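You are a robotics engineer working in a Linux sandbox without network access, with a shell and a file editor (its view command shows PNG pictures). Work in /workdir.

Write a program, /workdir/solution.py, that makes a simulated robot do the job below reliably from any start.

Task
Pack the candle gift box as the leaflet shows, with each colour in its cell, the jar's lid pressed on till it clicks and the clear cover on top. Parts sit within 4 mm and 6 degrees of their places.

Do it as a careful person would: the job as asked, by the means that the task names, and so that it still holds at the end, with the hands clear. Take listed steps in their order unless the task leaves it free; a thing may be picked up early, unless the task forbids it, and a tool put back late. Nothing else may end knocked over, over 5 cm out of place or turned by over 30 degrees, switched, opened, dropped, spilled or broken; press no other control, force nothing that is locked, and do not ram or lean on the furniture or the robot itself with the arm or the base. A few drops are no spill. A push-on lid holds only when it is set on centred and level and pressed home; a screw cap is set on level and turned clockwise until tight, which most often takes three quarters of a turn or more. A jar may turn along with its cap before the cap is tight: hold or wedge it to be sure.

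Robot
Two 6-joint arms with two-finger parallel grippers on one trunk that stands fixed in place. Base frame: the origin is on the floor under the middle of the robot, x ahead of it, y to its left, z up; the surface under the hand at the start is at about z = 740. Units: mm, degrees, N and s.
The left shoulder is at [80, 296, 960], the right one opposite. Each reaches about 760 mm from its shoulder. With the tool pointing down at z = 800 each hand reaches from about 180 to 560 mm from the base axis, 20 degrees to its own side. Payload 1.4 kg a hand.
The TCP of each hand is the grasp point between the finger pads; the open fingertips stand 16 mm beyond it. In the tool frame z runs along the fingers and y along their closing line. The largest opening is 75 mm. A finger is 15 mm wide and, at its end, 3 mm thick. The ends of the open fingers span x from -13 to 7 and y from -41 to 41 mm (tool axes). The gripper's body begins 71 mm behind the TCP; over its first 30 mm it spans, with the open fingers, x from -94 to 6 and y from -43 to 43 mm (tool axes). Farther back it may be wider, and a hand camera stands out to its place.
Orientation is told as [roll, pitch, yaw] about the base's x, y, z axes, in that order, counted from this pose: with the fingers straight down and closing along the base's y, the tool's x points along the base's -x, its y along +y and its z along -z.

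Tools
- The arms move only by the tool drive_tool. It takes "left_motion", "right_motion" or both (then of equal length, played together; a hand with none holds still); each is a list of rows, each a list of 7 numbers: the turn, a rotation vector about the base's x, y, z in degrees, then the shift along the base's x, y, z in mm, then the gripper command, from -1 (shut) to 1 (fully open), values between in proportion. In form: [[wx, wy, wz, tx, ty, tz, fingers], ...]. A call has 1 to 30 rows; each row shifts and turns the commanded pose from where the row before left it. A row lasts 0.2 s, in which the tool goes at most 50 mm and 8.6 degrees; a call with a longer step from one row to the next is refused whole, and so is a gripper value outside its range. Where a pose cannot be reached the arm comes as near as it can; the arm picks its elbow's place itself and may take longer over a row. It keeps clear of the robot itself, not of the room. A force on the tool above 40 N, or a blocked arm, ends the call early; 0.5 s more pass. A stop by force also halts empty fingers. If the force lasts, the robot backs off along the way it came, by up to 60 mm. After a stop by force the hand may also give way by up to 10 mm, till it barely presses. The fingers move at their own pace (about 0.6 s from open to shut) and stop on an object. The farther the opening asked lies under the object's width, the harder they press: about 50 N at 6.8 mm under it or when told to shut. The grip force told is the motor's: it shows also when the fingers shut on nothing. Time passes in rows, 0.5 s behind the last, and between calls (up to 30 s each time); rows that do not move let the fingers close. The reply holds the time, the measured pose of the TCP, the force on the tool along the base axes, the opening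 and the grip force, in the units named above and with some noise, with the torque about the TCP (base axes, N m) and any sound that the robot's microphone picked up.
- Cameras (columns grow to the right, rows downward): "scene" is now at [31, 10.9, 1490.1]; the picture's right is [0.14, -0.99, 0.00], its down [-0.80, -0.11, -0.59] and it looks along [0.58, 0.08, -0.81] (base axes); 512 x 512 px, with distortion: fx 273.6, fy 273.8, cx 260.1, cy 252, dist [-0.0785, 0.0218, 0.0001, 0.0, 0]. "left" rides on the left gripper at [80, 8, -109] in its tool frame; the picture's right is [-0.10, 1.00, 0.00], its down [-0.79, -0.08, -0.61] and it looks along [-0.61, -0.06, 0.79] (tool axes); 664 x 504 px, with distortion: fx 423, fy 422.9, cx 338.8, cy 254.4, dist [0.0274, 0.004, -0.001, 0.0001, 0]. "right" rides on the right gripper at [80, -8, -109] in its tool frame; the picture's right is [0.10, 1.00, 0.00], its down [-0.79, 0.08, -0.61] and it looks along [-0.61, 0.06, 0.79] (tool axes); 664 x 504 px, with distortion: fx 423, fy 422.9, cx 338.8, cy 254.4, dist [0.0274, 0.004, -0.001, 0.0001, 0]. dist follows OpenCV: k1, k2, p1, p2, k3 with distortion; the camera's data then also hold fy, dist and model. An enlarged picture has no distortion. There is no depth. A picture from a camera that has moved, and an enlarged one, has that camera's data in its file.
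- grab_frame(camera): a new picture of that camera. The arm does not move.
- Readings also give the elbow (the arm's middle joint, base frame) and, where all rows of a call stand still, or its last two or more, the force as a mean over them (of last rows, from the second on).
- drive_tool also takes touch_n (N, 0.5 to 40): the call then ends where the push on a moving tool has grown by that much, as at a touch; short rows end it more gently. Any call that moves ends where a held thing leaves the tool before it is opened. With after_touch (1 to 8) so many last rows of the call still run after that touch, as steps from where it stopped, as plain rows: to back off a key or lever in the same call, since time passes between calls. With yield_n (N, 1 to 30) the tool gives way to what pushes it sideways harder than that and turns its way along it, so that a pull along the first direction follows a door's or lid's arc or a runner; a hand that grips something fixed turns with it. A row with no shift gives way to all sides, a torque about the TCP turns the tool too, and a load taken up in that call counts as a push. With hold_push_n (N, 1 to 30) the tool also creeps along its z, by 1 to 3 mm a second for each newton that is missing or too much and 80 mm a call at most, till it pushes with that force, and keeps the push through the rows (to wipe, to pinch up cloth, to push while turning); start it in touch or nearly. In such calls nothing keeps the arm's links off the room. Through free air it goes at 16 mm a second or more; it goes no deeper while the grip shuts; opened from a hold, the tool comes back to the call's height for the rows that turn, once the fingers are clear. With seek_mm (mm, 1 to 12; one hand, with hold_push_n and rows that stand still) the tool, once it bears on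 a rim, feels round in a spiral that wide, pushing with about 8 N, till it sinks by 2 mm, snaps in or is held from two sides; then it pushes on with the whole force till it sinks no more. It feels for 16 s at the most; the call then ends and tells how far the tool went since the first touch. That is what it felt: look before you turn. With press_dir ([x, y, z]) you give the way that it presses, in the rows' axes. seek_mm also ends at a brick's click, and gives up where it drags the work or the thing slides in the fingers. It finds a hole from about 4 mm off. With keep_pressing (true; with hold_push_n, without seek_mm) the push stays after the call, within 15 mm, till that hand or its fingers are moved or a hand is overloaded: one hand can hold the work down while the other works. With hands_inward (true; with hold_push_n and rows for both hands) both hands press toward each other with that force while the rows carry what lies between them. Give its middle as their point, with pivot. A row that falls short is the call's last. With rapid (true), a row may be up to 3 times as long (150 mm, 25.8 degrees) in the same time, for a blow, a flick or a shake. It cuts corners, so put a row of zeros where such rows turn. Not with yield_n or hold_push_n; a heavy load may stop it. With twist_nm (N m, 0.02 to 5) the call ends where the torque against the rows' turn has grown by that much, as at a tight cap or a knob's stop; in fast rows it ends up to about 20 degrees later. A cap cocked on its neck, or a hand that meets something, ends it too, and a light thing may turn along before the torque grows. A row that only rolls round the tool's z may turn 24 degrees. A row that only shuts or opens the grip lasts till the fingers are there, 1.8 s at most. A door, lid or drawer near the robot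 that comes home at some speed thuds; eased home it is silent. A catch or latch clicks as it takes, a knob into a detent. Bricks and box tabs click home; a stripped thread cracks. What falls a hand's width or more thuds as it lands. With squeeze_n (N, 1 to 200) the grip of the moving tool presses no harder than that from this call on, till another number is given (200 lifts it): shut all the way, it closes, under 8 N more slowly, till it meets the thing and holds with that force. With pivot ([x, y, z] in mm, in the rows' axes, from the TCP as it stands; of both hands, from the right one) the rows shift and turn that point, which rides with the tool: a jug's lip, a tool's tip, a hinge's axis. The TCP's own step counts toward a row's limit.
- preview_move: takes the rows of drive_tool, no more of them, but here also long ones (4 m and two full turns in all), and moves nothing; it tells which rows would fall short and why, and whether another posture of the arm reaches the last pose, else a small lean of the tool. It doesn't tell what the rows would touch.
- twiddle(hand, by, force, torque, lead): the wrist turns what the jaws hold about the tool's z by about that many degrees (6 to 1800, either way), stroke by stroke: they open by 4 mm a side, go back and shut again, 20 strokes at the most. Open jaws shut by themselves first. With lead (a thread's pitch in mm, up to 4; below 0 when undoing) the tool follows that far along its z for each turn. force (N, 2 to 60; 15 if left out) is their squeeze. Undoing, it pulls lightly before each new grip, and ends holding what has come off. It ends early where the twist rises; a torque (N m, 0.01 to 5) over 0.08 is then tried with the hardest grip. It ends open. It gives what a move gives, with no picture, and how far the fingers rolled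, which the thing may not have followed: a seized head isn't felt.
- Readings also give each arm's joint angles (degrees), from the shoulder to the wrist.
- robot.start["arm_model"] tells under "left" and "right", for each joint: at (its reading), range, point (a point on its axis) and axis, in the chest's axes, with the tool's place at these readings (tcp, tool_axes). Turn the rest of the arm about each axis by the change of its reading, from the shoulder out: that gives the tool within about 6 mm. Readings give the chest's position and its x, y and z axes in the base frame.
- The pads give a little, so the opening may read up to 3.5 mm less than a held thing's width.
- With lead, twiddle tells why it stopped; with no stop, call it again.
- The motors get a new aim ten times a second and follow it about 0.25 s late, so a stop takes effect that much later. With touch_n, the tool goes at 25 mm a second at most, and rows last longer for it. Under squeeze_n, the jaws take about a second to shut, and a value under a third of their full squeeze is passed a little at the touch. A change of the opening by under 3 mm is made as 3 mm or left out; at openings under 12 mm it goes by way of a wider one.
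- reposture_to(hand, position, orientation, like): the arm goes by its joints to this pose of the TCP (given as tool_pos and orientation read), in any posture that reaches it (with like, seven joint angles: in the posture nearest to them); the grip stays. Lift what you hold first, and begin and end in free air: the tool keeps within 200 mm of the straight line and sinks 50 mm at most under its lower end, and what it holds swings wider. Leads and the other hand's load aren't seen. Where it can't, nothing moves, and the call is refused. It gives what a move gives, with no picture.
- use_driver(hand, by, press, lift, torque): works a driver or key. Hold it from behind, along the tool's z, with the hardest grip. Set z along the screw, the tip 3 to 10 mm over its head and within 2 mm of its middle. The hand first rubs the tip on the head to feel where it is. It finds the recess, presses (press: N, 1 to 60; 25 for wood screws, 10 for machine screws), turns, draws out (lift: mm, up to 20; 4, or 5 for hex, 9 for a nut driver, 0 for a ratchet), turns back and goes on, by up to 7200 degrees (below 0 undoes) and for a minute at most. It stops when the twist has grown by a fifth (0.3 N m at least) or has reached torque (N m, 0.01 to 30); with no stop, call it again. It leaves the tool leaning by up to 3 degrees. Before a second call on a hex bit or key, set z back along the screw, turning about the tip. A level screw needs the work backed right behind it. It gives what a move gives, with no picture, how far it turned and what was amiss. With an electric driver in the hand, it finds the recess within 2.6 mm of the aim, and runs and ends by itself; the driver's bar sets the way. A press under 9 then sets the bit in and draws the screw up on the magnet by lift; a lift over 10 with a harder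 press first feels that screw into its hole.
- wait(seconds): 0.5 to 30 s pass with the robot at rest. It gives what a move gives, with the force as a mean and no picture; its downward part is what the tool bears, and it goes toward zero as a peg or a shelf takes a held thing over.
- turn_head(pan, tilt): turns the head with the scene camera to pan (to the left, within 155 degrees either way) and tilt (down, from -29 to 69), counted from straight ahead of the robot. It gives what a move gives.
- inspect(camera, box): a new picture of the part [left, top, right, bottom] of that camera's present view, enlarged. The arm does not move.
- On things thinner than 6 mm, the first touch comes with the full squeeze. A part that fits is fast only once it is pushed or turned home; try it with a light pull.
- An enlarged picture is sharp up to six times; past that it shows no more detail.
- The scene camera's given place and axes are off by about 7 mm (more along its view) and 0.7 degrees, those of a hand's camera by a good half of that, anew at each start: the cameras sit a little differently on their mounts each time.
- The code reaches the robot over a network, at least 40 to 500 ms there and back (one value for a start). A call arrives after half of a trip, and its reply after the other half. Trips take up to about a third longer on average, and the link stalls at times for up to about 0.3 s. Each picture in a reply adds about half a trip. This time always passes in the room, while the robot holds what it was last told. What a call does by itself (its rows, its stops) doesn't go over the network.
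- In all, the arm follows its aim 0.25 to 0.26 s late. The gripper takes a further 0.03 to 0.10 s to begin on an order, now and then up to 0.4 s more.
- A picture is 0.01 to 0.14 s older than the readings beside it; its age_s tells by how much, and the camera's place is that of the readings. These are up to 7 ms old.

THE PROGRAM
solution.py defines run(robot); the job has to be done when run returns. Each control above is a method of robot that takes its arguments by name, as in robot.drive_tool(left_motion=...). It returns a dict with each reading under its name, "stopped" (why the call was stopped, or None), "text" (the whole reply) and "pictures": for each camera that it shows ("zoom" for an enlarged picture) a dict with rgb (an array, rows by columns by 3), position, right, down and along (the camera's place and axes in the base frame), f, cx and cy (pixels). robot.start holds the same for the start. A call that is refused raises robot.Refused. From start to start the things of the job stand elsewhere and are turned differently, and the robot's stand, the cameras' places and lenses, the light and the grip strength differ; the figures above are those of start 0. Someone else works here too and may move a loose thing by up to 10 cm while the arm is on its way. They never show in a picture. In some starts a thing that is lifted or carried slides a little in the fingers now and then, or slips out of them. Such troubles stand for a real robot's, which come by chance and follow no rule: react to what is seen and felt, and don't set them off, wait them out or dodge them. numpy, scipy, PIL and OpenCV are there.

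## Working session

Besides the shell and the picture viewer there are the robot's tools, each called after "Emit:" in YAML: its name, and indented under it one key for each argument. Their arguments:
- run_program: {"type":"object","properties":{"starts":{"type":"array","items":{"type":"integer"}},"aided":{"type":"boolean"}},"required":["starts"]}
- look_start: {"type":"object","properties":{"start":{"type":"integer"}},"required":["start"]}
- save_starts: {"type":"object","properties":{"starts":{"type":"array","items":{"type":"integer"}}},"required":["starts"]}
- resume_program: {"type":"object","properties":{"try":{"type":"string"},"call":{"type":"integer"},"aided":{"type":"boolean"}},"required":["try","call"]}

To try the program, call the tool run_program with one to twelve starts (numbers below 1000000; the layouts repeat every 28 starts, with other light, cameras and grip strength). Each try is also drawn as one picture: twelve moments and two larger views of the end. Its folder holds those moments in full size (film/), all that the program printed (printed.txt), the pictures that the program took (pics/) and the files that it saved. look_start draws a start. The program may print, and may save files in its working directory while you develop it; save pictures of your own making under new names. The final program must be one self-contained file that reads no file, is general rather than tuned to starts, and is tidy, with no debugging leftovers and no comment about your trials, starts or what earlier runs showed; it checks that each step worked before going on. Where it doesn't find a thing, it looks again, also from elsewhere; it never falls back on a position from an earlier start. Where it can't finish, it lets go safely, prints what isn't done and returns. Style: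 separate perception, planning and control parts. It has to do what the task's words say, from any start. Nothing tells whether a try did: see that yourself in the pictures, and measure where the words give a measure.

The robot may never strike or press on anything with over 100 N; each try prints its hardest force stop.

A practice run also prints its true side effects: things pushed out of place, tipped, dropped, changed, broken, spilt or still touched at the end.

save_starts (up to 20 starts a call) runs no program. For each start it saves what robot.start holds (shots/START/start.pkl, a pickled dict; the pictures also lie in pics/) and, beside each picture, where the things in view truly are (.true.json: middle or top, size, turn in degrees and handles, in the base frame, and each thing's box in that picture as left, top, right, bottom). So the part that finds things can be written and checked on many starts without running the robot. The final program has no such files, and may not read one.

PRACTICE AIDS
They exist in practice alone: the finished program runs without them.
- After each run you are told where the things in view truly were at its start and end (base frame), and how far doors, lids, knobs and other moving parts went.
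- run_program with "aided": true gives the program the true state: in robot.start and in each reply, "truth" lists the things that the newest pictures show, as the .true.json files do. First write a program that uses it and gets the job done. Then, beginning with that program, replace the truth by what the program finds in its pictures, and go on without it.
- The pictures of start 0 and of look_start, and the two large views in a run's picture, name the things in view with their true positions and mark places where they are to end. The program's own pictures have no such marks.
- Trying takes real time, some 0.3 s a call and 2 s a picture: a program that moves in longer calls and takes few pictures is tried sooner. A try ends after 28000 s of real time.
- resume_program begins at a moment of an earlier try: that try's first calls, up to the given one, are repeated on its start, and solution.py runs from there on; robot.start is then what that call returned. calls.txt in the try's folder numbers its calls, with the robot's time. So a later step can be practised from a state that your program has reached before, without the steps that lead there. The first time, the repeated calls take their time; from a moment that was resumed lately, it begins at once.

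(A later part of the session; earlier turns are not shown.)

```bash
cd /workdir; ls; ls src; cat build.py; wc -l src/*.py; cat src/coveronly.py
```

```text
build.py
cal_shape.py
dev.py
devplan.py
devscene.py
layouts.pkl
mkresume.py
mont.py
pics
replay.py
runs
shots
sol_023.py
sol_024.py
solution.py
src
start0
close.py
coveronly.py
ctl.py
devlog.py
job.py
kin.py
models.py
p2.py
p3.py
p4.py
p5.py
p6.py
p7.py
p8.py
p9.py
plan.py
probelib.py
scene.py
steps.py
track.py
vis.py
work.py
"""python3 build.py [final] -> solution.py"""
import sys,re
final='final' in sys.argv
mods='kin vis models track scene close plan steps ctl work'.split()+([] if final else ['devlog'])+['job']
mods+=[a for a in sys.argv[1:] if a!='final']
out=[]
for m in mods:
    t=open(f'src/{m}.py').read()
    t=re.sub(r'^from \w+ import \*\n','',t,flags=re.M)
    if final: t=re.sub(r'^(\s*?log\(.*|.*# DEV)\n','',t,flags=re.M)
    out.append(t.strip('\n')+'\n')
src='\n\n'.join(out); compile(src,'solution.py','exec')
open('solution.py','w').write(src)
   107 src/close.py
     4 src/coveronly.py
   230 src/ctl.py
    42 src/devlog.py
   169 src/job.py
   178 src/kin.py
   262 src/models.py
    28 src/p2.py
    24 src/p3.py
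    27 src/p4.py
    79 src/p5.py
   106 src/p6.py
   114 src/p7.py
    16 src/p8.py
    21 src/p9.py
   363 src/plan.py
    37 src/probelib.py
   490 src/scene.py
    87 src/steps.py
   131 src/track.py
   275 src/vis.py
   384 src/work.py
  3174 total
_all_steps = leaflet_steps
def leaflet_steps(scene): return _all_steps(scene)[-1:]
def box_pull(scene, trackers): return None
PATIENCE = 5
```

```bash
cd /workdir; cat src/plan.py
```

```text
from scene import *

# ---------------------------------------------------------------- planning: room to move

PARK = np.array([-24.0, -22.0, 80.0, 64.0, 95.0, 3.0])
FAR = 40.0
# A finger's back edge and its thickness at some levels along the tool's z.
FINGER_LEVELS = [-55.0, -41.0, -28.0, -15.0, -3.0, 6.0, FINGER_TIP]
FINGER_BACK, FINGER_THICK = [-68, -57, -45, -33, -20.6, -13.6, -4.5], [24, 20, 14, 8.6, 6, 4.4, 3]


class Block:
    """An obstacle between two corners in a frame."""

    def __init__(self, frame, low, high):
        low, high = np.asarray(low, float), np.asarray(high, float)
        middle = frame @ pose(None, (low + high) / 2)
        self.back, self.half = inv(middle), (high - low) / 2
        self.middle, self.extent = middle[:3, 3], np.abs(middle[:3, :3]) @ self.half

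    def excess(self, local):
        return np.abs(local) - self.half

    def distance(self, points):
        over = self.excess(apply(self.back, points))
        return np.sqrt((np.maximum(over, 0) ** 2).sum(-1)) + np.minimum(over.max(-1), 0)


class Drum(Block):
    """A round thing that widens evenly from its foot to its top."""

    def __init__(self, frame, foot, top, height):
        super().__init__(frame, (-top, -top, 0), (top, top, height))
        self.foot, self.top = foot, top

    def excess(self, local):
        radius = np.interp(local[..., 2], [-self.half[2], self.half[2]], [self.foot, self.top])
        return np.stack([np.hypot(local[..., 0], local[..., 1]) - radius, np.abs(local[..., 2]) - self.half[2]], -1)


def solids_of(part, place=None):
    place = part.pose if place is None else place
    if part.kind in ROUND:
        return [Drum(place, 17 if part.kind == "tulip" else 23, part.size[0], part.size[2])]
    body = [Block(place, part.size * (-1, -1, 0), part.size)]
    return body + [Block(place, (-37, -10, 72), (37, 10, KNOT_TOP))] * (part.kind == "cover")


def obstacles_in(scene, skip=None):
    """The furniture, the robot's trunk and shelf, and all parts but one."""
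    base = np.eye(4)
    found = [Block(base, (150, -900, 700), (1200, 900, TABLE_Z)), Block(base, (-100, -100, 0), (85, 100, 1500)),
             Block(base, (-100, -460, 820), (170, 460, 882)),
             Block(scene.board, (*-BOARD_HALF, TABLE_Z - BOARD_Z), (*BOARD_HALF, 0)),
             Block(scene.board, (-500, 650, -10), (600, 700, 700)),
             Block(scene.leaflet, (-8, -LEAFLET_HALF, -30), (LEAFLET_HEIGHT, LEAFLET_HALF, 4))]
    found += [Block(scene.board, (x - 5, 96, 0), (x + 5, 215, 13)) for x in (-30, 100)]
    found += [Block(scene.box, *block) for block in box_blocks()]
    return found + [solid for part in scene.parts if part is not skip for solid in solids_of(part)]


def shell_points(low, high, spacing):
    """Points on the faces of a block."""
    axes = [np.linspace(a, b, max(2, math.ceil((b - a) / spacing) + 1)) for a, b in zip(low, high)]
    grid = np.stack(np.meshgrid(*axes), -1).reshape(-1, 3)
    return grid[((grid == low) | (grid == high)).any(1)]


def skin_of(part):
    """Points on a part, in its own frame."""
    if part.kind in ROUND:
        return np.vstack([part.corners(), [0, 0, 0]])
    return shell_points(part.size * (-1, -1, 0), part.size, 12 if part.kind in CARDS else 24)


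def finger_hull(opening):
    """Points (x, y, z, padding) on the fingers, in the tool frame."""
    rows = []
    for z in (FINGER_TIP, 11, 6, 1, -4, -10, -16, -24, -32, -42, -55):
        back, thick = np.interp(z, FINGER_LEVELS, FINGER_BACK), np.interp(z, FINGER_LEVELS, FINGER_THICK)
        for x in np.linspace(back, FINGER_FRONT, 3 if z > 0 else 4):
            rows += [[x, sign * (opening / 2 + y), z, 0] for sign in (1, -1) for y in (0, thick)]
    return np.array(rows, float)


def body_hull():
    """The same for the gripper's body, the wrist and the camera on its stalk."""
    body = shell_points((-92, -46, -100), (4, 46, -70), 24)
    rows = [[x, y, z, 7] for x, y, z in body if z > -80 or x in (-92, 4)]
    rows += [[-44, 0, -130, 52], [-44, 0, -170, 52]] + [[x, 0, -128, 16] for x in (20, 40, 60)]
    return np.array(rows + [[87, y, -118, 25] for y in (-8, 8)], float)


def hand_hull(opening, load=()):
    return np.vstack([finger_hull(opening), body_hull()] + [[*point, 0] for point in load])


def clearance(tools, hull, obstacles):
    """The least distance between the hull at each pose and any obstacle, up to FAR."""
    tools = np.asarray(tools).reshape(-1, 4, 4)
    points = (hull[:, :3] @ tools[:, :3, :3].transpose(0, 2, 1) + tools[:, None, :3, 3]).reshape(-1, 3)
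    pads = np.tile(hull[:, 3], len(tools))
    least, reach = np.full(len(points), FAR), pads + FAR
    x, y, z = np.ascontiguousarray(points.T)
    for obstacle in obstacles if len(tools) else ():
        near = np.flatnonzero(z - reach < obstacle.middle[2] + obstacle.extent[2])
        for axis, values in enumerate((x, y)):
            near = near[np.abs(values[near] - obstacle.middle[axis]) - reach[near] < obstacle.extent[axis]]
        least[near] = np.minimum(least[near], obstacle.distance(points[near]) - pads[near])
    return least.reshape(len(tools), len(hull)).min(1)


def raised(tracker, q, height, inward=0.0):
    """Readings that put the tool higher and nearer to the shoulder, as far as the joints allow."""
    tool = tracker.tool(q)
    back = unit((arm_root(tracker.hand) - tool[:3, 3]) * [1, 1, 0])
    lifted = tracker.solve(shifted(tool, UP * height + back * inward))[0]
    return np.clip(lifted, JOINT_LOW + 2, JOINT_HIGH - 2) if height or inward else q


def within_reach(tracker, tool):
    """The pose, drawn towards the shoulder till the arm reaches it with ease."""
    root = arm_root(tracker.hand)
    while tracker.solve(tool)[1] < 8 and norm((root - tool[:3, 3])[:2]) > 350:
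        tool = shifted(tool, 15 * unit((root - tool[:3, 3]) * (1, 1, 0)))
    return tool


def vantage(tracker, part, hover):
    """Where to look at a part from: the hover, unless the hand leans so far there that it would see over the cover."""
    lean = math.degrees(math.atan2(-hover[2, 0], -hover[2, 2]))
    if part.kind != "cover" or lean < 35:
        return hover
    return within_reach(tracker, hover @ pose(axis_rot(1, lean - 28)))


def route(tracker, start, goal, hull, obstacles):
    """A path of readings over the obstacles, and how far it falls short of the wanted room."""
    ends = tracker.tool(np.array([start, goal]))
    room = clearance(ends, hull, obstacles)
    level = ends[:, 2, 3].max()
    best = None
    for height, inward in ((None, 0), (0, 0), (25, 0), (50, 0), (80, 0), (120, 20), (120, 80), (180, 60)):
        stops = [start, goal]
        if height is not None:
            stops[1:1] = [raised(tracker, q, level + height - t[2, 3], inward) for q, t in zip(stops, ends)]
        path = np.vstack([np.linspace(a, b, 2 + int(np.abs(b - a).max() / 2))[1:] for a, b in zip(stops, stops[1:])])
        tools = tracker.tool(path)
        away = np.array([[norm(g[3:]) + 2 * norm(g[:3]) for g in (gap(t, end) for end in ends)] for t in tools])
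        wanted = np.minimum((room - 1 + 0.25 * away).min(1), 28)
        lack = float((wanted - clearance(tools, hull, obstacles)).max())
        if best is None or lack < best[1] - 1:
            best = path, lack
        if lack <= 0:
            break
    return best


# ---------------------------------------------------------------- planning: grasps and transfers

# How deep the fingers reach, what they read on the part, their squeeze, their openings to let go and
# to approach, the height from which the part is brought down, and roughly its mass.
Grip = namedtuple("Grip", "depth width squeeze release approach hover mass")
GRIPS = {"short": Grip(15, 2.2, 200, 14, 22, 48, 0.01),
         "long": Grip(15, 2.2, 200, 14, 22, 48, 0.01),
         "jar": Grip(15, 45.6, 40, 55, 70, 46, 0.1),
         "lid": Grip(7.5, 45, 200, 55, 70, 32, 0.01),
         "closed jar": Grip(20, 45.6, 40, 55, 70, 46, 0.11),
         "tulip": Grip(17, 42, 35, 53, 68, 46, 0.08),
         "cover": Grip(13, 19.2, 200, 33, 74, 66, 0.06)}
# Where along its length a divider may be taken.
CARD_HOLDS = {"short": (-64, -48, -14, 0, 14, 48, 64), "long": range(-60, 61, 15)}
# One pick and place: the tool's pose at the pick, and the part's pose at the end.
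Leg = namedtuple("Leg", "cost hand part pick drop")
# The costs of a second pick, of each time that a grasp has failed, and of a grasp that cannot be made.
EXTRA_LEG, FAILED_BEFORE, NEVER = 22.0, 10.0, 1e4
PAD = np.array([[x, 0, z] for z in np.linspace(-20, FINGER_TIP, 37)
                for x in np.linspace(np.interp(z, FINGER_LEVELS, FINGER_BACK), FINGER_FRONT, 9)])


def top_grasp(lean, top, depth):
    """The tool pose at which the pads reach that deep below a point, centred on it."""
    rot = tool_rot(0, lean)
    pad = PAD @ rot.T
    low = pad[:, 2].min()
    return pose(rot, np.subtract(top, [pad[pad[:, 2] < low + depth, 0].mean(), 0, low + depth]))


def turns_of(part):
    """The turns about its axis after which a part looks the same."""
    return np.array([pose(axis_rot(2, yaw)) for yaw in range(0, 360, 10 if part.kind in ROUND else 180)])


def grasps_of(part, lying=False):
    """Tool poses in the part's frame, by variant and by turn about the part's axis, and each variant's cost."""
    depth, top = GRIPS[part.kind].depth, KNOT_TOP if part.kind == "cover" else part.size[2]
    leans = (-55, -48, -40, -30, -20, -10, 0, 10, 18, 25, 31, 37, 43, 49, 55)
    offsets, per_mm = ((-4, 0, 4), 1.0) if tilt_of(part.pose) > 45 else (CARD_HOLDS.get(part.kind, (0,)), 0.08)
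    cheap_lean = 100 if part.kind == "lid" else 250
    variants = [(top_grasp(lean, (offset, 0, top), depth), per_mm * abs(offset) + lean ** 2 / cheap_lean)
                for lean in leans for offset in offsets]
    if lying:
        rots = [tool_rot(0, sign * lean) for sign in (1, -1) for lean in (65, 75, 85, 95, 105, 115, 122, 128, 133, 138)]
        variants = [(pose(rot, UP * height - rot @ (0, 0, 9)), (38 - height) / 2)
                    for rot in rots for height in (38, 28)]
    return np.array([turns_of(part) @ grasp for grasp, _ in variants]), np.array([cost for _, cost in variants])


def alike(tools, other):
    """Which of these tool poses lie within 14 degrees and 20 mm of another."""
    cosine = ((tools[..., :3, :3] * other[:3, :3]).sum((-2, -1)) - 1) / 2
    return (cosine > math.cos(math.radians(14))) & (np.linalg.norm(tools[..., :3, 3] - other[:3, 3], axis=-1) < 20)


def phase_of(part, place):
    """The turn about a tilted round part's axis that brings its y axis level."""
    return math.degrees(math.atan2(place[2, 1], place[2, 0])) if part.kind in ROUND and tilt_of(place) > 3 else 0.0


class Planner:
    """Chooses hand, grasp and, where one pick is not enough, a spot to set a part down on the way."""

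    def __init__(self, scene, trackers, part):
        self.scene, self.trackers, self.part = scene, trackers, part
        self.obstacles = obstacles_in(scene, part)
        self.grasps, self.extra = grasps_of(part)
        self.opening = GRIPS[part.kind].release + 2
        self.tables, self.least_room = {}, 1.0

    def costs(self, hand, place, rough=False):
        """What each grasp costs with the part at this place; rough costs leave the obstacles out."""
        key = hand, place.tobytes(), rough, len(self.grasps)
        if key in self.tables:
            return self.tables[key]
        tools = place @ self.grasps
        if rough:
            q, room = self.trackers[hand].solve(tools)
            above = tools.copy()
            above[..., 2, 3] += GRIPS[self.part.kind].hover
            room = np.minimum(room, self.trackers[hand].solve(above)[1] + 2)
            sideways = np.degrees(np.arcsin(np.abs(tools[..., 2, 1])))
            cost = 30 * np.exp(-np.maximum(room, 0) / 8) + 0.02 * np.abs(q[..., 5]) + 0.05 * np.abs(q[..., 4] - 90)
            unfit = (room < self.least_room + 2) | (tools[..., 2, 2] > -0.45) | (sideways > 20)
            cost = cost + 0.5 * sideways + self.extra[:, None] + NEVER * unfit
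            cost += FAILED_BEFORE * sum(alike(tools, leg.pick) for leg in self.part.failed_legs if leg.hand == hand)
        else:
            cost = self.costs(hand, place, True).copy()
            able = cost < NEVER
            fingers = clearance(tools[able], finger_hull(self.opening), self.obstacles)
            body = clearance(tools[able], body_hull(), self.obstacles + solids_of(self.part, place))
            cost[able] += 25 * np.exp(-np.maximum(fingers, 0) / 3) + 25 * np.exp(-np.maximum(body, 0) / 7)
            cost[able] += NEVER * (np.minimum(fingers, body) < self.least_room)
        self.tables[key] = cost
        return cost

    def leg(self, start, end, rough=False, lobes=False, turn=True):
        """The cheapest single pick that takes the part from one pose to another, or to its like."""
        spin = pose(axis_rot(2, phase_of(self.part, start)))
        count = self.grasps.shape[1]
        apart = np.subtract.outer(np.arange(count), np.arange(count))
        pairing = 60.0 * lobes * (apart % 6 != 0) + NEVER * (not turn) * (apart != 0)
        best = None
        for hand in self.trackers:
            if self.costs(hand, start @ spin, True).min() + self.costs(hand, end @ spin, True).min() > NEVER:
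                continue
            picks, drops = self.costs(hand, start @ spin, rough), self.costs(hand, end @ spin, rough)
            total = picks[:, :, None] + drops[:, None] + pairing
            v, i, j = np.unravel_index(total.argmin(), total.shape)
            if total[v, i, j] < (best.cost if best else NEVER):
                pick = start @ spin @ self.grasps[v, i]
                best = Leg(total[v, i, j], hand, self.part, pick, end @ spin @ self.grasps[v, j] @ inv(pick) @ start)
        return best

    def holding(self, held):
        """Plans from now on with the one grasp that the hand has, at each turn of the part about its axis."""
        self.grasps, self.extra, self.tables = (turns_of(self.part) @ inv(held))[None], np.zeros(1), {}
        self.least_room = -2.5

    def allows(self, held, place):
        self.holding(held)
        return all(self.costs(hand, place)[0, 0] < NEVER for hand in self.trackers)

    def put_down(self, hand, held, places):
        """The best pose at any of these places for a part that is already in the hand, or None."""
        self.holding(held)
        options = [(cost, place @ turn) for place in places
                   for cost, turn in zip(self.costs(hand, place)[0], turns_of(self.part))]
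        cost, place = min(options, key=lambda option: option[0], default=(NEVER, None))
        return place if cost < NEVER else None

    def spots(self):
        """Free places on the board where the part can stand."""
        if self.part.kind in CARDS:
            return []
        if self.part.kind == "cover":
            places = [pose(axis_rot(2, yaw), (x, y, 0))
                      for x in (-30, 20) for y in (-300, -250, 325) for yaw in range(0, 180, 30)]
        else:
            places = [pose(None, (x, y, 0)) for x in (-112, -60, 0, 60) for y in range(-390, 400, 30)]
        places = np.array([self.scene.board @ place for place in places])
        hull = np.array([[*point, 0] for point in skin_of(self.part)])
        above = [o for o in self.obstacles if o.middle[2] + o.extent[2] > BOARD_Z + 1]
        free = clearance(places, hull, above) > (8 if self.part.kind == "cover" else 16)
        held_up = [min(self.scene.board_depth(p)[0] for p in apply(place, self.part.corners())) > 0 for place in places]
        return list(places[free & held_up])

    def lying_spots(self, lying):
        """Free places at which a tulip can lie as at that pose, with any heading."""
        height = lying[2, 3] - self.scene.ground(apply(lying, UP * self.part.size[2] / 2)) + BOARD_Z
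        return [pose(turn, [*(spot[:2, 3] - turn[:2, 2] * self.part.size[2] / 2), height])
                for spot in self.spots()[::3] for turn in axis_rot(2, np.arange(0, 360, 30)) @ lying[:3, :3]]

    def by_way_of(self, spots, cost_on, turn=True, count=10):
        """The best first leg to one of the spots; cost_on(spot, rough) is the cost from there on."""
        def trip(spot, rough):
            first = self.leg(self.part.pose, spot, rough, turn=turn)
            if first is None:
                return Leg(NEVER, *[None] * 4)
            way = 0.015 * norm((spot - self.part.pose)[:3, 3]) + 0.05 * max(0, -SIDE[first.hand] * spot[1, 3])
            return first._replace(cost=first.cost + EXTRA_LEG + cost_on(spot, rough) + way)

        best = None
        for tried, (bound, i) in enumerate(sorted((trip(spot, True).cost, i) for i, spot in enumerate(spots))):
            if bound >= (best.cost if best else NEVER) or tried >= (count if best else 6 * count):
                break
            leg = trip(spots[i], False)
            best = leg if leg.cost < (best.cost if best else NEVER) else best
        return best

    def towards(self, goal):
        """The next leg on the part's way to its goal, or None."""
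        def cost_of(leg):
            return leg.cost if leg else NEVER

        part = self.part
        if tilt_of(part.pose) > 45:
            return self.by_way_of(self.spots(), lambda spot, rough: 0.0) or self.turn_lying()
        direct = None
        if part.kind != "lid" or tilt_of(part.pose) < 3 and self.scene.board_depth(part.middle)[0] > 0:
            direct = self.leg(part.pose, goal, lobes=part.kind == "tulip")
        if direct and direct.cost < EXTRA_LEG + 25:
            return direct
        beyond_reach = part.kind == "cover" and min(self.costs(hand, part.pose).min() for hand in self.trackers) > NEVER
        first = self.askew() if beyond_reach else self
        detour = first.by_way_of(self.spots(), lambda spot, rough: min(cost_of(self.leg(spot, goal, rough)), 500))
        return min(direct, detour, key=cost_of)

    def askew(self):
        """A planner whose grasps take the cover's bow at a slant: they reach farther, but hold it less exactly."""
        planner, skews = Planner(self.scene, self.trackers, self.part), np.array([15, -15, 30, -30, 42, -42, 54, -54])
        planner.grasps = np.vstack([pose(axis_rot(2, skew)) @ self.grasps for skew in skews])
        planner.extra = np.add.outer(0.3 * np.abs(skews), self.extra).ravel()
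        return planner

    def turn_lying(self):
        """A leg that lays a toppled part down again with a heading from which it can be stood up."""
        upright, stands = Planner(self.scene, self.trackers, self.part), self.spots()[::9]
        self.grasps, self.extra = grasps_of(self.part, lying=True)

        def cost_on(spot, rough):
            legs = [upright.leg(spot, stand, rough) for stand in stands]
            return min([leg.cost for leg in legs if leg] + [NEVER])
        return self.by_way_of(self.lying_spots(self.part.pose), cost_on, turn=False)
```

```bash
cd /workdir; cat src/work.py; cat src/job.py
```

```text
from ctl import *

# ---------------------------------------------------------------- control: picking and placing

# The height at which a part is lined up over its place, and how closely (degrees and mm, about and along x, y, z).
LINE_UP = {"short": (46, (0.8, 0.8, 0.35, 0.6, 0.6, 2)), "long": (52, (0.8, 0.8, 0.35, 0.6, 0.6, 2)),
           "jar": (6, (1.5, 1.5, 9, 0.7, 0.7, 2.5)), "closed jar": (6, (1.5, 1.5, 9, 0.7, 0.7, 2.5)),
           "lid": (14, (1.0, 1.0, 9, 0.5, 0.5, 2)),
           "tulip": (6, (1.8, 1.8, 3, 0.7, 0.7, 2.5)), "cover": (42, (1.2, 1.2, 0.5, 0.7, 0.7, 3))}
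# The same for a divider just over the guides or slots that take it.
MOUTH = {"short": (29, (1.2, 1.2, 0.4, 0.7, 1.8, 3)), "long": (20, (1.2, 1.2, 0.4, 1.8, 0.5, 3))}
# The tilt and the height at which one end of a divider dips into the box.
DIP = {"short": (4, 35), "long": (8, 42)}
ROUGHLY = (2.5, 2.5, 2.5, 1.8, 1.8, 4)
LIGHT_PUSH, LOOSE_SQUEEZE, LID_FORCES = 3.0, 4, (9, 13, 17, 22, 27)


class Worker(Arm):
    """An arm that fetches parts and sets them down, checking each stage."""

    def __init__(self, robot, hand, scene):
        super().__init__(robot, hand)
        self.scene, self.calibrated = scene, False

    def planner(self, part):
        return Planner(self.scene, {self.hand: self.tracker}, part)

    def travel(self, q, obstacles=None):
        skin = apply(self.load.held, skin_of(self.load.part)) if self.load else ()
        hull = hand_hull(self.opening, skin)
        path, lack = route(self.tracker, self.q, q, hull, obstacles or obstacles_in(self.scene))
        log("   travel", self.hand, "lack %.1f" % lack, len(path))
        if lack > 24 and obstacles is None:
            raise Trouble("the %s hand has no free way" % self.hand)
        self.follow(path)

    def travel_to(self, tool):
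        q, room = self.tracker.solve(tool)
        if room < -6:
            raise Trouble("the %s hand cannot reach its aim" % self.hand)
        self.travel(np.clip(q, JOINT_LOW + 1, JOINT_HIGH - 1))

    def park(self):
        if np.abs(self.q - PARK).max() > 6:
            unknown = [Block(np.eye(4), (0, -900, 700), (1200, 900, 850))]
            self.travel(PARK, obstacles_in(self.scene) if self.scene.leaflet is not None else unknown)

    def rise(self, height):
        """Straight up, as far as the arm reaches."""
        tool = self.tool  # DEV
        self.follow([raised(self.tracker, self.q, z) for z in np.linspace(0, height, 7)[1:]], 14.0, False)
        log("   rise", gap(self.tool, tool))

    def calibrate(self):
        """Learns where the hand and its camera truly are, from several looks at the box."""
        side, mounted, learnt = SIDE[self.hand], False, 0
        self.grip(FULL_OPENING, 200)
        for yaw, lean, offset in ((-40, 20, (-110, 80, 150)), (-75, 30, (-60, 110, 130)), (0, 25, (-110, 50, 130)),
                                  (-30, 30, (-140, 110, 160)), (-50, 10, (-80, 80, 170)), (-15, 15, (-120, 30, 160))):
            tool = pose(tool_rot(yaw * side, lean), self.scene.box[:3, 3] + np.multiply(offset, (1, side, 1)))
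            self.travel_to(within_reach(self.tracker, tool))
            view = take_picture(self.robot, self.hand)
            mounted = mounted or self.tracker.learn_mount(view, self.opening)
            self.tracker.block_hand(view, self.opening)
            learnt += self.tracker.learn_pose(view, self.q, landmarks(self.scene))
            log("   mounted", mounted, self.tracker.x[:15])
            if mounted and learnt >= 3:
                self.calibrated = True
                return self.park()
        raise Trouble("the %s hand cannot make out where it is" % self.hand)

    def overlook(self):
        """Pictures of this hand's side of the table from above."""
        views = []
        self.grip(FULL_OPENING, 200)
        for x, y, yaw in ((310, 110, -25), (340, 290, 0), (310, 440, 25)):
            self.travel_to(pose(tool_rot(yaw * SIDE[self.hand], 2), (x, y * SIDE[self.hand], BOARD_Z + 195)))
            views.append(self.look())
        self.park()
        return views

    def sight(self, part, doubt=1.0):
        view = self.look()
        if self.scene.in_box(part.middle, 170 if part.kind in CARDS else 10):
            self.tracker.learn_pose(view, self.q, landmarks(self.scene))
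        return sight_part(self.scene, part, view, doubt)

    def approach(self, leg):
        """Hovers over the part and measures it; tells whether it lies much as the plan took it."""
        part, grip = leg.part, GRIPS[leg.part.kind]
        others = obstacles_in(self.scene, part)

        def room_at(opening):
            return min(clearance(leg.pick, finger_hull(opening), others)[0], (opening - grip.width) / 2)

        self.grip(max(np.linspace(grip.approach, grip.release, 5), key=room_at), 200)
        before, hover = part.pose, shifted(leg.pick, UP * grip.hover)
        lookout = vantage(self.tracker, part, hover)
        self.travel_to(lookout)
        if self.sight(part) < SEEN:
            raise Trouble("the hand does not see the %s where it was" % part.name)
        if lookout is not hover:
            self.travel_to(hover)
        change, tipped = gap(part.pose, before), norm((part.pose - before)[:3, 2])
        return norm(change[3:]) < 9 and abs(change[2]) < 10 and tipped < (0.15 if tilt_of(before) > 4 else 0.06)

    def pick(self, part, grasp, goal):
        """Goes down round the part, looks again, grips and lifts it; checks that it is held."""
        grip = GRIPS[part.kind]
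        closely = (0.8, 0.8, 0.6, 1, 0.8, 1.5) if part.kind in CARDS else (2, 2, 2.5, 1.2, 1.2, 1.3)
        above = shifted(part.pose @ grasp, UP * (grip.depth + 8 if tilt_of(part.pose) < 10 else grip.hover - 6))
        self.go(above)
        self.settle(above, ROUGHLY)
        self.go(part.pose @ grasp, 8.0)
        if self.sight(part, 0.5) < SEEN / 2:
            raise Trouble("the %s is not between the fingers" % part.name)
        self.settle(part.pose @ grasp, closely)
        self.grip(0, grip.squeeze, 7)
        log("   gripped", self.opening, gap(part.pose @ grasp, self.tool))
        self.load = Load(part, inv(self.tool) @ part.pose)
        self.aim_at(goal)
        self.lag.take_on(grip.mass)
        self.scene.lift(part)
        if not self.holds():
            self.let_go(part.pose)
            raise Trouble("the %s was not caught" % part.name)
        self.rise(grip.hover + 4)
        self.check_hold()

    def holds(self):
        """Whether the fingers' opening fits the load; a bow that is taken askew is wider."""
        kind = self.load.part.kind
        play = min(7.0, 0.6 * GRIPS[kind].width)
        return -play < self.opening - GRIPS[kind].width < (45 if kind == "cover" else play)

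    def check_hold(self):
        if self.load and not self.holds():
            raise Trouble("the %s slipped out" % self.unload().name)

    def unload(self):
        part, self.load, self.scene.lifted = self.load.part, None, None
        self.lag.take_on(-GRIPS[part.kind].mass)
        return part

    def let_go(self, place):
        """Opens the fingers no wider than needed and lifts them clear of the part."""
        grip = GRIPS[self.load.part.kind]
        self.grip(grip.release + 2 * max(0.0, self.opening - grip.width - 1), 200, 3)
        self.scene.set_down(self.unload(), place)
        self.rise(grip.depth + (22 if tilt_of(place) < 10 else 36))

    def look_from_head(self):
        """A picture of the box past the arm and its load, in which the box is measured again."""
        view = self.scene.look(apply(self.scene.box, UP * 30), 56 if self.load.part.kind == "cover" else 48)
        self.tracker.block_arm(view, self.q, self.opening)
        if not self.scene.follow_box(self.load.blocking(view, self.tool), False):
            raise Trouble("the box is not where it was")
        return view

    def measure_load(self, in_box):
        """Measures how the part sits in the fingers and, over the box, where the box and the hand are."""
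        self.check_hold()
        load, close, far = self.load, self.look(), None
        around = load.blocking(close, self.tool)
        if in_box and load.part.kind not in ROUND:
            far = self.look_from_head()
        if in_box and not self.tracker.learn_pose(around, self.q, landmarks(self.scene, load.part)) and far is None:
            self.look_from_head()
            self.tracker.learn_pose(around, self.q, landmarks(self.scene, load.part))
        if not load.measure(self.scene, self.tracker, self.q, close, far) and in_box:
            raise Trouble("the %s cannot be made out in the hand" % load.part.name)
        if in_box and load.part.kind == "lid":
            jar = self.scene.first("jar")
            if jar is None or sight_part(self.scene, jar, around, 0.5) < SEEN:
                raise Trouble("the jar is not where it was")
            self.aim_at(shifted(self.goal, (jar.middle - self.goal[:3, 3]) * (1, 1, 0)))

    def aim_at(self, place):
        """Notes where the load is to go; a place in the box moves with the box."""
        boxed = self.scene.in_box(place[:3, 3])
        self.load.goal = boxed, inv(self.scene.box) @ place if boxed else place

    @property
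    def goal(self):
        boxed, place = self.load.goal
        return self.scene.box @ place if boxed else place

    def tool_for(self, height, offset=np.eye(4)):
        return shifted(self.goal @ offset, UP * height) @ inv(self.load.seat)

    def line_up(self, height, tolerance, offset=np.eye(4), free=True):
        """Brings the part to that height over its place; tells how far it had been off, in mm."""
        target, at = self.tool_for(height, offset), self.load.seat[:3, 3]
        off = self.miss(target, at)
        self.settle(target, tolerance, at, 13 if free else 3, free)
        return norm(off[3:5]) + norm(off[:3])

    def push(self, target, way, enough, most):
        """Takes the tool to the target, aiming up to `most` beyond it if it lags; tells how far it stays short."""
        beyond = 0.0
        for _ in range(3):
            self.go(shifted(target, way * beyond), 5.0, False)
            short = self.miss(target, self.load.seat[:3, 3])[3:] @ way
            log("   push", way, "%.1f" % beyond, self.miss(target, self.load.seat[:3, 3]), self.force)
            further = min(beyond + short, most)
            if not enough < short < 15 or further < beyond + 1:
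                break
            beyond = further
        return short

    def lower(self, height, offset=np.eye(4)):
        """Takes the part down to that height over its place, with a light push at most; tells whether it got there."""
        log("   lower", height)
        return self.push(self.tool_for(height, offset), -UP, 3, LIGHT_PUSH * self.lag.give(self.q)) < 5.5

    def height(self):
        return self.load.part.height_over(self.goal, self.tool @ self.load.seat)

    def bring_over(self, offset=np.eye(4)):
        """Brings the load close over its place, and measures and lines it up there."""
        height, tolerance = LINE_UP[self.load.part.kind]
        for _ in range(2):
            self.go(self.tool_for(height, offset), 8.0)
            if self.miss(self.tool_for(height, offset), self.load.seat[:3, 3])[5] > -15:
                break
        else:
            raise Trouble("something is in the way of the %s" % self.load.part.name)
        self.line_up(height, ROUGHLY, offset)
        for _ in range(3):
            self.measure_load(True)
            if self.line_up(height, tolerance, offset) < 4.5:
                break

    def place(self):
        """Carries the load to its goal and sets it down there."""
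        kind, boxed = self.load.part.kind, self.load.goal[0]
        self.travel_to(self.tool_for(GRIPS[kind].hover))
        self.measure_load(boxed)
        if kind in CARDS and (self.load.doubtful or self.load.attempts):
            self.show_broadside()
            self.travel_to(self.tool_for(GRIPS[kind].hover))
        if not self.planner(self.load.part).allows(self.load.held, self.goal):
            raise Trouble("the %s has shifted in the fingers" % self.load.part.name)
        if not (self.stand_on_board if not boxed else self.slot_in if kind in CARDS else self.set_in)():
            raise Trouble("the %s does not go into its place" % self.load.part.name)
        self.check_hold()
        self.let_go(self.goal)

    def show_broadside(self):
        """Turns a divider's face to the head camera, which shows best how it has slid in the fingers."""
        stages = [self.scene.box @ pose(axis_rot(2, yaw), (x, 0, 70)) for yaw in (90, 70, 110) for x in (-30, -60)]
        stage = self.planner(self.load.part).put_down(self.hand, self.load.held, stages)
        if stage is not None:
            self.travel_to(stage @ inv(self.load.seat))
            self.measure_load(True)

    def level_card(self):
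        """Turns a divider back in the fingers by pressing its edge down where it was taken from."""
        load, hover = self.load, GRIPS[self.load.part.kind].hover
        tool = load.origin @ inv(load.grasped)
        droop = load.origin[2, 3] - apply(tool @ load.held, load.part.corners())[:, 2].min()
        over = shifted(tool, UP * max(hover, droop + 25))
        self.travel_to(over)
        self.settle(over, (1, 1, 0.5, 2, 0.8, 3))
        load.held = load.seat = load.grasped
        self.go(shifted(tool, UP * max(0, droop - 8)), 5.0, False)
        self.grip(0, LOOSE_SQUEEZE, 7)
        log("   loose", self.opening, self.reply[self.hand + "_gripper_force"])
        self.push(tool, -UP, 2, LIGHT_PUSH * self.lag.give(self.q))
        self.grip(0, GRIPS[load.part.kind].squeeze, 7)
        log("   tight", self.opening, self.reply[self.hand + "_gripper_force"])
        self.rise(hover + 4)

    def stand_on_board(self):
        """Stands a round part or the cover on the board, or a divider in its rack; tells whether it got there."""
        if self.load.part.kind in CARDS:
            self.go(self.tool_for(19), 8.0)
            self.measure_load(True)
            self.line_up(19, (1, 1, 0.5, 2, 0.7, 3))
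            return self.lower(-1) or self.height() < 8
        self.go(self.tool_for(9), 8.0)
        self.line_up(9, (1.5, 1.5, 4, 3, 3, 3))
        self.push(self.tool_for(-2), -UP, 3, 6)
        return self.height() < 16

    def set_in(self):
        """Lowers a candle into its cell, the lid onto the jar or the cover onto the box; tells whether it got there."""
        kind = self.load.part.kind
        self.line_up(GRIPS[kind].hover, ROUGHLY)
        self.bring_over()
        if kind == "lid":
            return self.press_on()
        return all(self.lower(height) for height in (26, 12, -1)) if kind == "cover" else self.touch_down()

    def touch_down(self):
        """Lowers a candle to the box's floor and slides it to the middle of its cell."""
        landed = self.lower(0)
        if landed:
            self.line_up(0.5, (2, 2, 9, 1.0, 1.0, 3), free=False)
        return landed

    def press_on(self):
        """Presses the lid till it clicks, and centres the jar by its lid if the press has shifted it."""
        self.lower(7.5)
        self.line_up(7.5, (1.3, 1.3, 9, 0.6, 0.6, 3), free=False)
        self.sounds = ""
        if self.push(self.tool_for(1), -UP, 3, 6) < 4:
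            self.press(LID_FORCES)
        if not self.clicked:
            return False
        centre = pose(self.goal[:3, :3], apply(self.scene.box, UP * BOX_FLOOR))
        self.load = Load(self.scene.close_jar(), self.load.held @ pose(None, -UP * LID_SEAT))
        self.lag.take_on(GRIPS["jar"].mass)
        self.aim_at(centre)
        self.measure_load(True)
        log("   closed", self.miss(self.tool_for(0), self.load.seat[:3, 3]))
        if norm(self.miss(self.tool_for(0), self.load.seat[:3, 3])[3:5]) > 3:
            self.bring_over()
        return self.touch_down()

    def slot_in(self):
        """Dips one end of a divider into the box, slides it up to its wall, and lets the other end follow."""
        def stage(end, tilt, shift):
            return pose(axis_rot(1, end * tilt), (end * shift, 0, 0))

        def joint_room_for(end):
            return min(self.tracker.solve(self.tool_for(z, stage(end, tilt, -3)))[1] for z in (dip, dip + 11))

        tilt, dip = DIP[self.load.part.kind]
        end = max((1, -1), key=joint_room_for)
        self.bring_over(stage(end, tilt, -3))
        self.lower(dip, stage(end, tilt, -3))
        self.line_up(dip, (1.5, 1.5, 0.8, 1.6, 1.6, 3), stage(end, tilt, -3), False)
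        self.push(self.tool_for(dip - 1, stage(end, tilt, 2)), end * self.goal[:3, 0], 1.5, 4)
        mouth, tolerance = MOUTH[self.load.part.kind]
        if not self.lower(mouth - 1, stage(end, 0, 1.5)) and self.height() > mouth + 6:
            return False
        for _ in range(3):
            self.measure_load(True)
            log("   ends", end, self.height())
            if self.height() > CARD_HEIGHT + 0.5:
                return False
            self.line_up(min(mouth, self.height()), tolerance, free=False)
            if self.lower(mouth - 12):
                self.lower(-1.5)
                return self.height() < 5.5
        return False

    def drag_box(self, leg):
        """Takes the box by a wall and slides it along the board."""
        grip, shift = GRIPS[leg.part.kind], (leg.drop - leg.part.pose)[:3, 3]
        self.grip(grip.approach, 200)
        self.travel_to(shifted(leg.pick, UP * grip.hover))
        if not self.tracker.learn_pose(self.look(), self.q, landmarks(self.scene)):
            raise Trouble("the box is not where it was")
        for height in (grip.depth + 8, 0):
            self.go(shifted(leg.pick, UP * height), 8.0)
            self.settle(shifted(leg.pick, UP * height), ROUGHLY)
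        self.grip(0, grip.squeeze, 7)
        self.go(shifted(self.tool, shift - UP), 6.0, False)
        self.grip(grip.approach, 200, 3)
        self.scene.move_box(shifted(self.scene.box, shift))
        self.rise(grip.hover)

    def back_off(self):
        """Lifts the hand clear after a trouble."""
        if not self.load and self.opening < 10:
            self.grip(GRIPS["long"].release, 200)
        if self.tool[2, 3] < BOARD_Z + 100:
            self.rise(BOARD_Z + 115 - self.tool[2, 3])
        self.check_hold()

    def give_up_load(self):
        """Brings the load down to the table, at a free spot or where it came from, and opens the fingers."""
        hull = hand_hull(self.opening, apply(self.load.held, skin_of(self.load.part)))
        obstacles, heights = obstacles_in(self.scene), np.arange(180, 0, -3.0)
        for spot in self.planner(self.load.part).spots() + [self.load.origin]:
            for lean in (15, 45):
                way = np.array([pose(tool_rot(0, lean), spot[:3, 3] + UP * height) for height in heights])
                free = way[np.logical_and.accumulate(clearance(way, hull, obstacles) > 0)]
                if len(free) > 5 and self.tracker.solve(free[[-6, -1]])[1].min() > 0:
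                    self.travel_to(free[-6])
                    self.go(free[-1], 6.0, False)
                    return self.let_go(self.tool @ self.load.held)
from work import *
from steps import *

# ---------------------------------------------------------------- the job

HEAD_POSES = [(0, 55), (0, 49), (10, 58), (-10, 58)]
# How many moves in a row may pass without a further place being filled.
PATIENCE = 16


class Job:
    """Surveys the table, makes one move, and surveys it again, till every place is filled."""

    def __init__(self, robot):
        self.robot, self.scene = robot, Scene(robot)
        self.arms = {hand: Worker(robot, hand, self.scene) for hand in HANDS}
        self.trackers = {hand: arm.tracker for hand, arm in self.arms.items()}
        self.setbacks = (Trouble, NotFound, robot.Refused)
        DEV.arms, DEV.scene = self.arms, self.scene  # DEV

    def look_round(self, wider=False):
        for arm in self.arms.values():
            arm.park()
        DEV.tag = "survey"  # DEV
        self.scene.survey(wider)
        DEV.report()  # DEV

    def look_closer(self):
        """Searches for missing parts from above, with the hands' cameras."""
        DEV.tag = "closer"  # DEV
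        self.scene.views = [view for arm in self.arms.values() for view in arm.overlook()]
        self.scene.search()
        DEV.report()  # DEV

    def find_furniture(self):
        for pan, tilt in HEAD_POSES:
            self.robot.turn_head(pan=pan, tilt=tilt)
            try:
                self.scene.anchor()
                self.scene.find_leaflet()
                return self.scene.read_leaflet()
            except NotFound:
                if (pan, tilt) == HEAD_POSES[-1]:
                    raise

    def prepare(self):
        for arm in self.arms.values():
            arm.reset_aim()
            arm.park()
        self.find_furniture()
        self.look_round()

    def carry(self, leg, goal):
        """Carries out a leg; plans it anew if the part, seen from close by, lies otherwise than thought."""
        arm, part = self.arms[leg.hand], leg.part
        for _ in range(3):
            log("LEG %.0f" % arm.reply["clock"], part.name, leg.hand, "cost %.0f" % leg.cost, part.middle, "->", leg.drop[:3, 3], leg.pick[:3, 2])
            DEV.tag = part.kind + "_pick"  # DEV
            grasp = inv(part.pose) @ leg.pick
            if arm.approach(leg):
                break
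            leg = arm.planner(part).towards(goal)
            if leg is None:
                raise Trouble("there is no grasp on the %s" % part.name)
        else:
            raise Trouble("the %s cannot be measured" % part.name)
        arm.pick(part, grasp, leg.drop)
        DEV.tag = part.kind + "_place"  # DEV
        arm.place()

    def try_leg(self, leg, goal):
        """Carries out a leg; if it fails, notes its grasp, so that another is preferred next time."""
        try:
            self.carry(leg, goal)
        except self.setbacks:
            leg.part.failed_legs.append(leg)
            raise

    def put_down(self, arm, at_goal=True):
        """Sets down what a hand still holds: at its goal if that may yet work, else on a free spot."""
        load, planner = arm.load, Planner(self.scene, self.trackers, arm.load.part)
        load.attempts += 1
        DEV.tag = load.part.kind + "_again"  # DEV
        choices = [[arm.goal]] * (at_goal and load.attempts < 3) + [planner.spots(), [load.origin]]
        if tilt_of(load.origin) > 45:
            choices.append(planner.lying_spots(load.origin))
        for places in choices:
            place = planner.put_down(arm.hand, load.held, places)
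            if place is not None:
                arm.aim_at(place)
                return arm.place()
        if load.part.kind in CARDS and at_goal:
            load.attempts = 1
            arm.level_card()
            return arm.place()
        raise Trouble("there is no place for the %s" % load.part.name)

    def advance(self):
        """Makes the next move."""
        for arm in self.arms.values():
            if not arm.calibrated:
                DEV.tag = "cal"  # DEV
                arm.calibrate()
            if arm.load:
                return self.put_down(arm)
        leg = box_pull(self.scene, self.trackers)
        if leg:
            DEV.tag = "pull"  # DEV
            return self.try_leg(leg, leg.drop) if leg.part in self.scene.parts else self.arms[leg.hand].drag_box(leg)
        for look_again in (lambda: None, lambda: self.look_round(True), self.look_closer):
            look_again()
            if not self.places_left():
                return None
            leg, place = next_leg(self.scene, self.trackers)
            if leg:
                return self.try_leg(leg, place.pose)
        raise Trouble("the part for the next place cannot be found or reached")

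    def attempt(self, action, *arguments):
        """Does the action, and gives the setback that it met, if any."""
        try:
            action(*arguments)
        except self.setbacks as setback:
            log("TROUBLE", setback)
            return setback
        return None

    def places_left(self):
        return [place for _, unfilled in unfinished_steps(self.scene) for place in unfilled]

    def work(self):
        """Packs the box, or raises the setback at which it gives up."""
        self.prepare()
        fewest, in_vain, setback = math.inf, 0, None
        while self.places_left() or any(arm.load for arm in self.arms.values()):
            left = len(self.places_left())
            fewest, in_vain = min(fewest, left), 0 if left < fewest else in_vain + 1
            if in_vain > PATIENCE:
                raise setback or Trouble("the parts do not stay in their places")
            setback = self.attempt(self.advance)
            for arm in self.arms.values() if setback else ():
                self.attempt(arm.back_off)
            if self.attempt(self.look_round):
                self.look_round()

    def clear_hands(self):
        """Sets down whatever is still held and takes both hands away."""
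        for arm in self.arms.values():
            self.attempt(arm.back_off)
            if arm.load:
                self.attempt(self.put_down, arm, False)
            if arm.load:
                self.attempt(arm.give_up_load)
            self.attempt(arm.park)


def run(robot):
    """Does the job, leaves the hands clear and tells what, if anything, is not done."""
    job = Job(robot)
    setback = job.attempt(job.work)
    job.clear_hands()
    if setback is None:
        print("The gift box is packed.")
    elif job.scene.scheme is None:
        print("Nothing is packed: %s." % setback)
    else:
        print("Stopped: %s." % setback)
        print("Not in place:", ", ".join(Part(kind, at, colour).name for kind, colour, at in job.places_left()))
    DEV.finish()  # DEV
```

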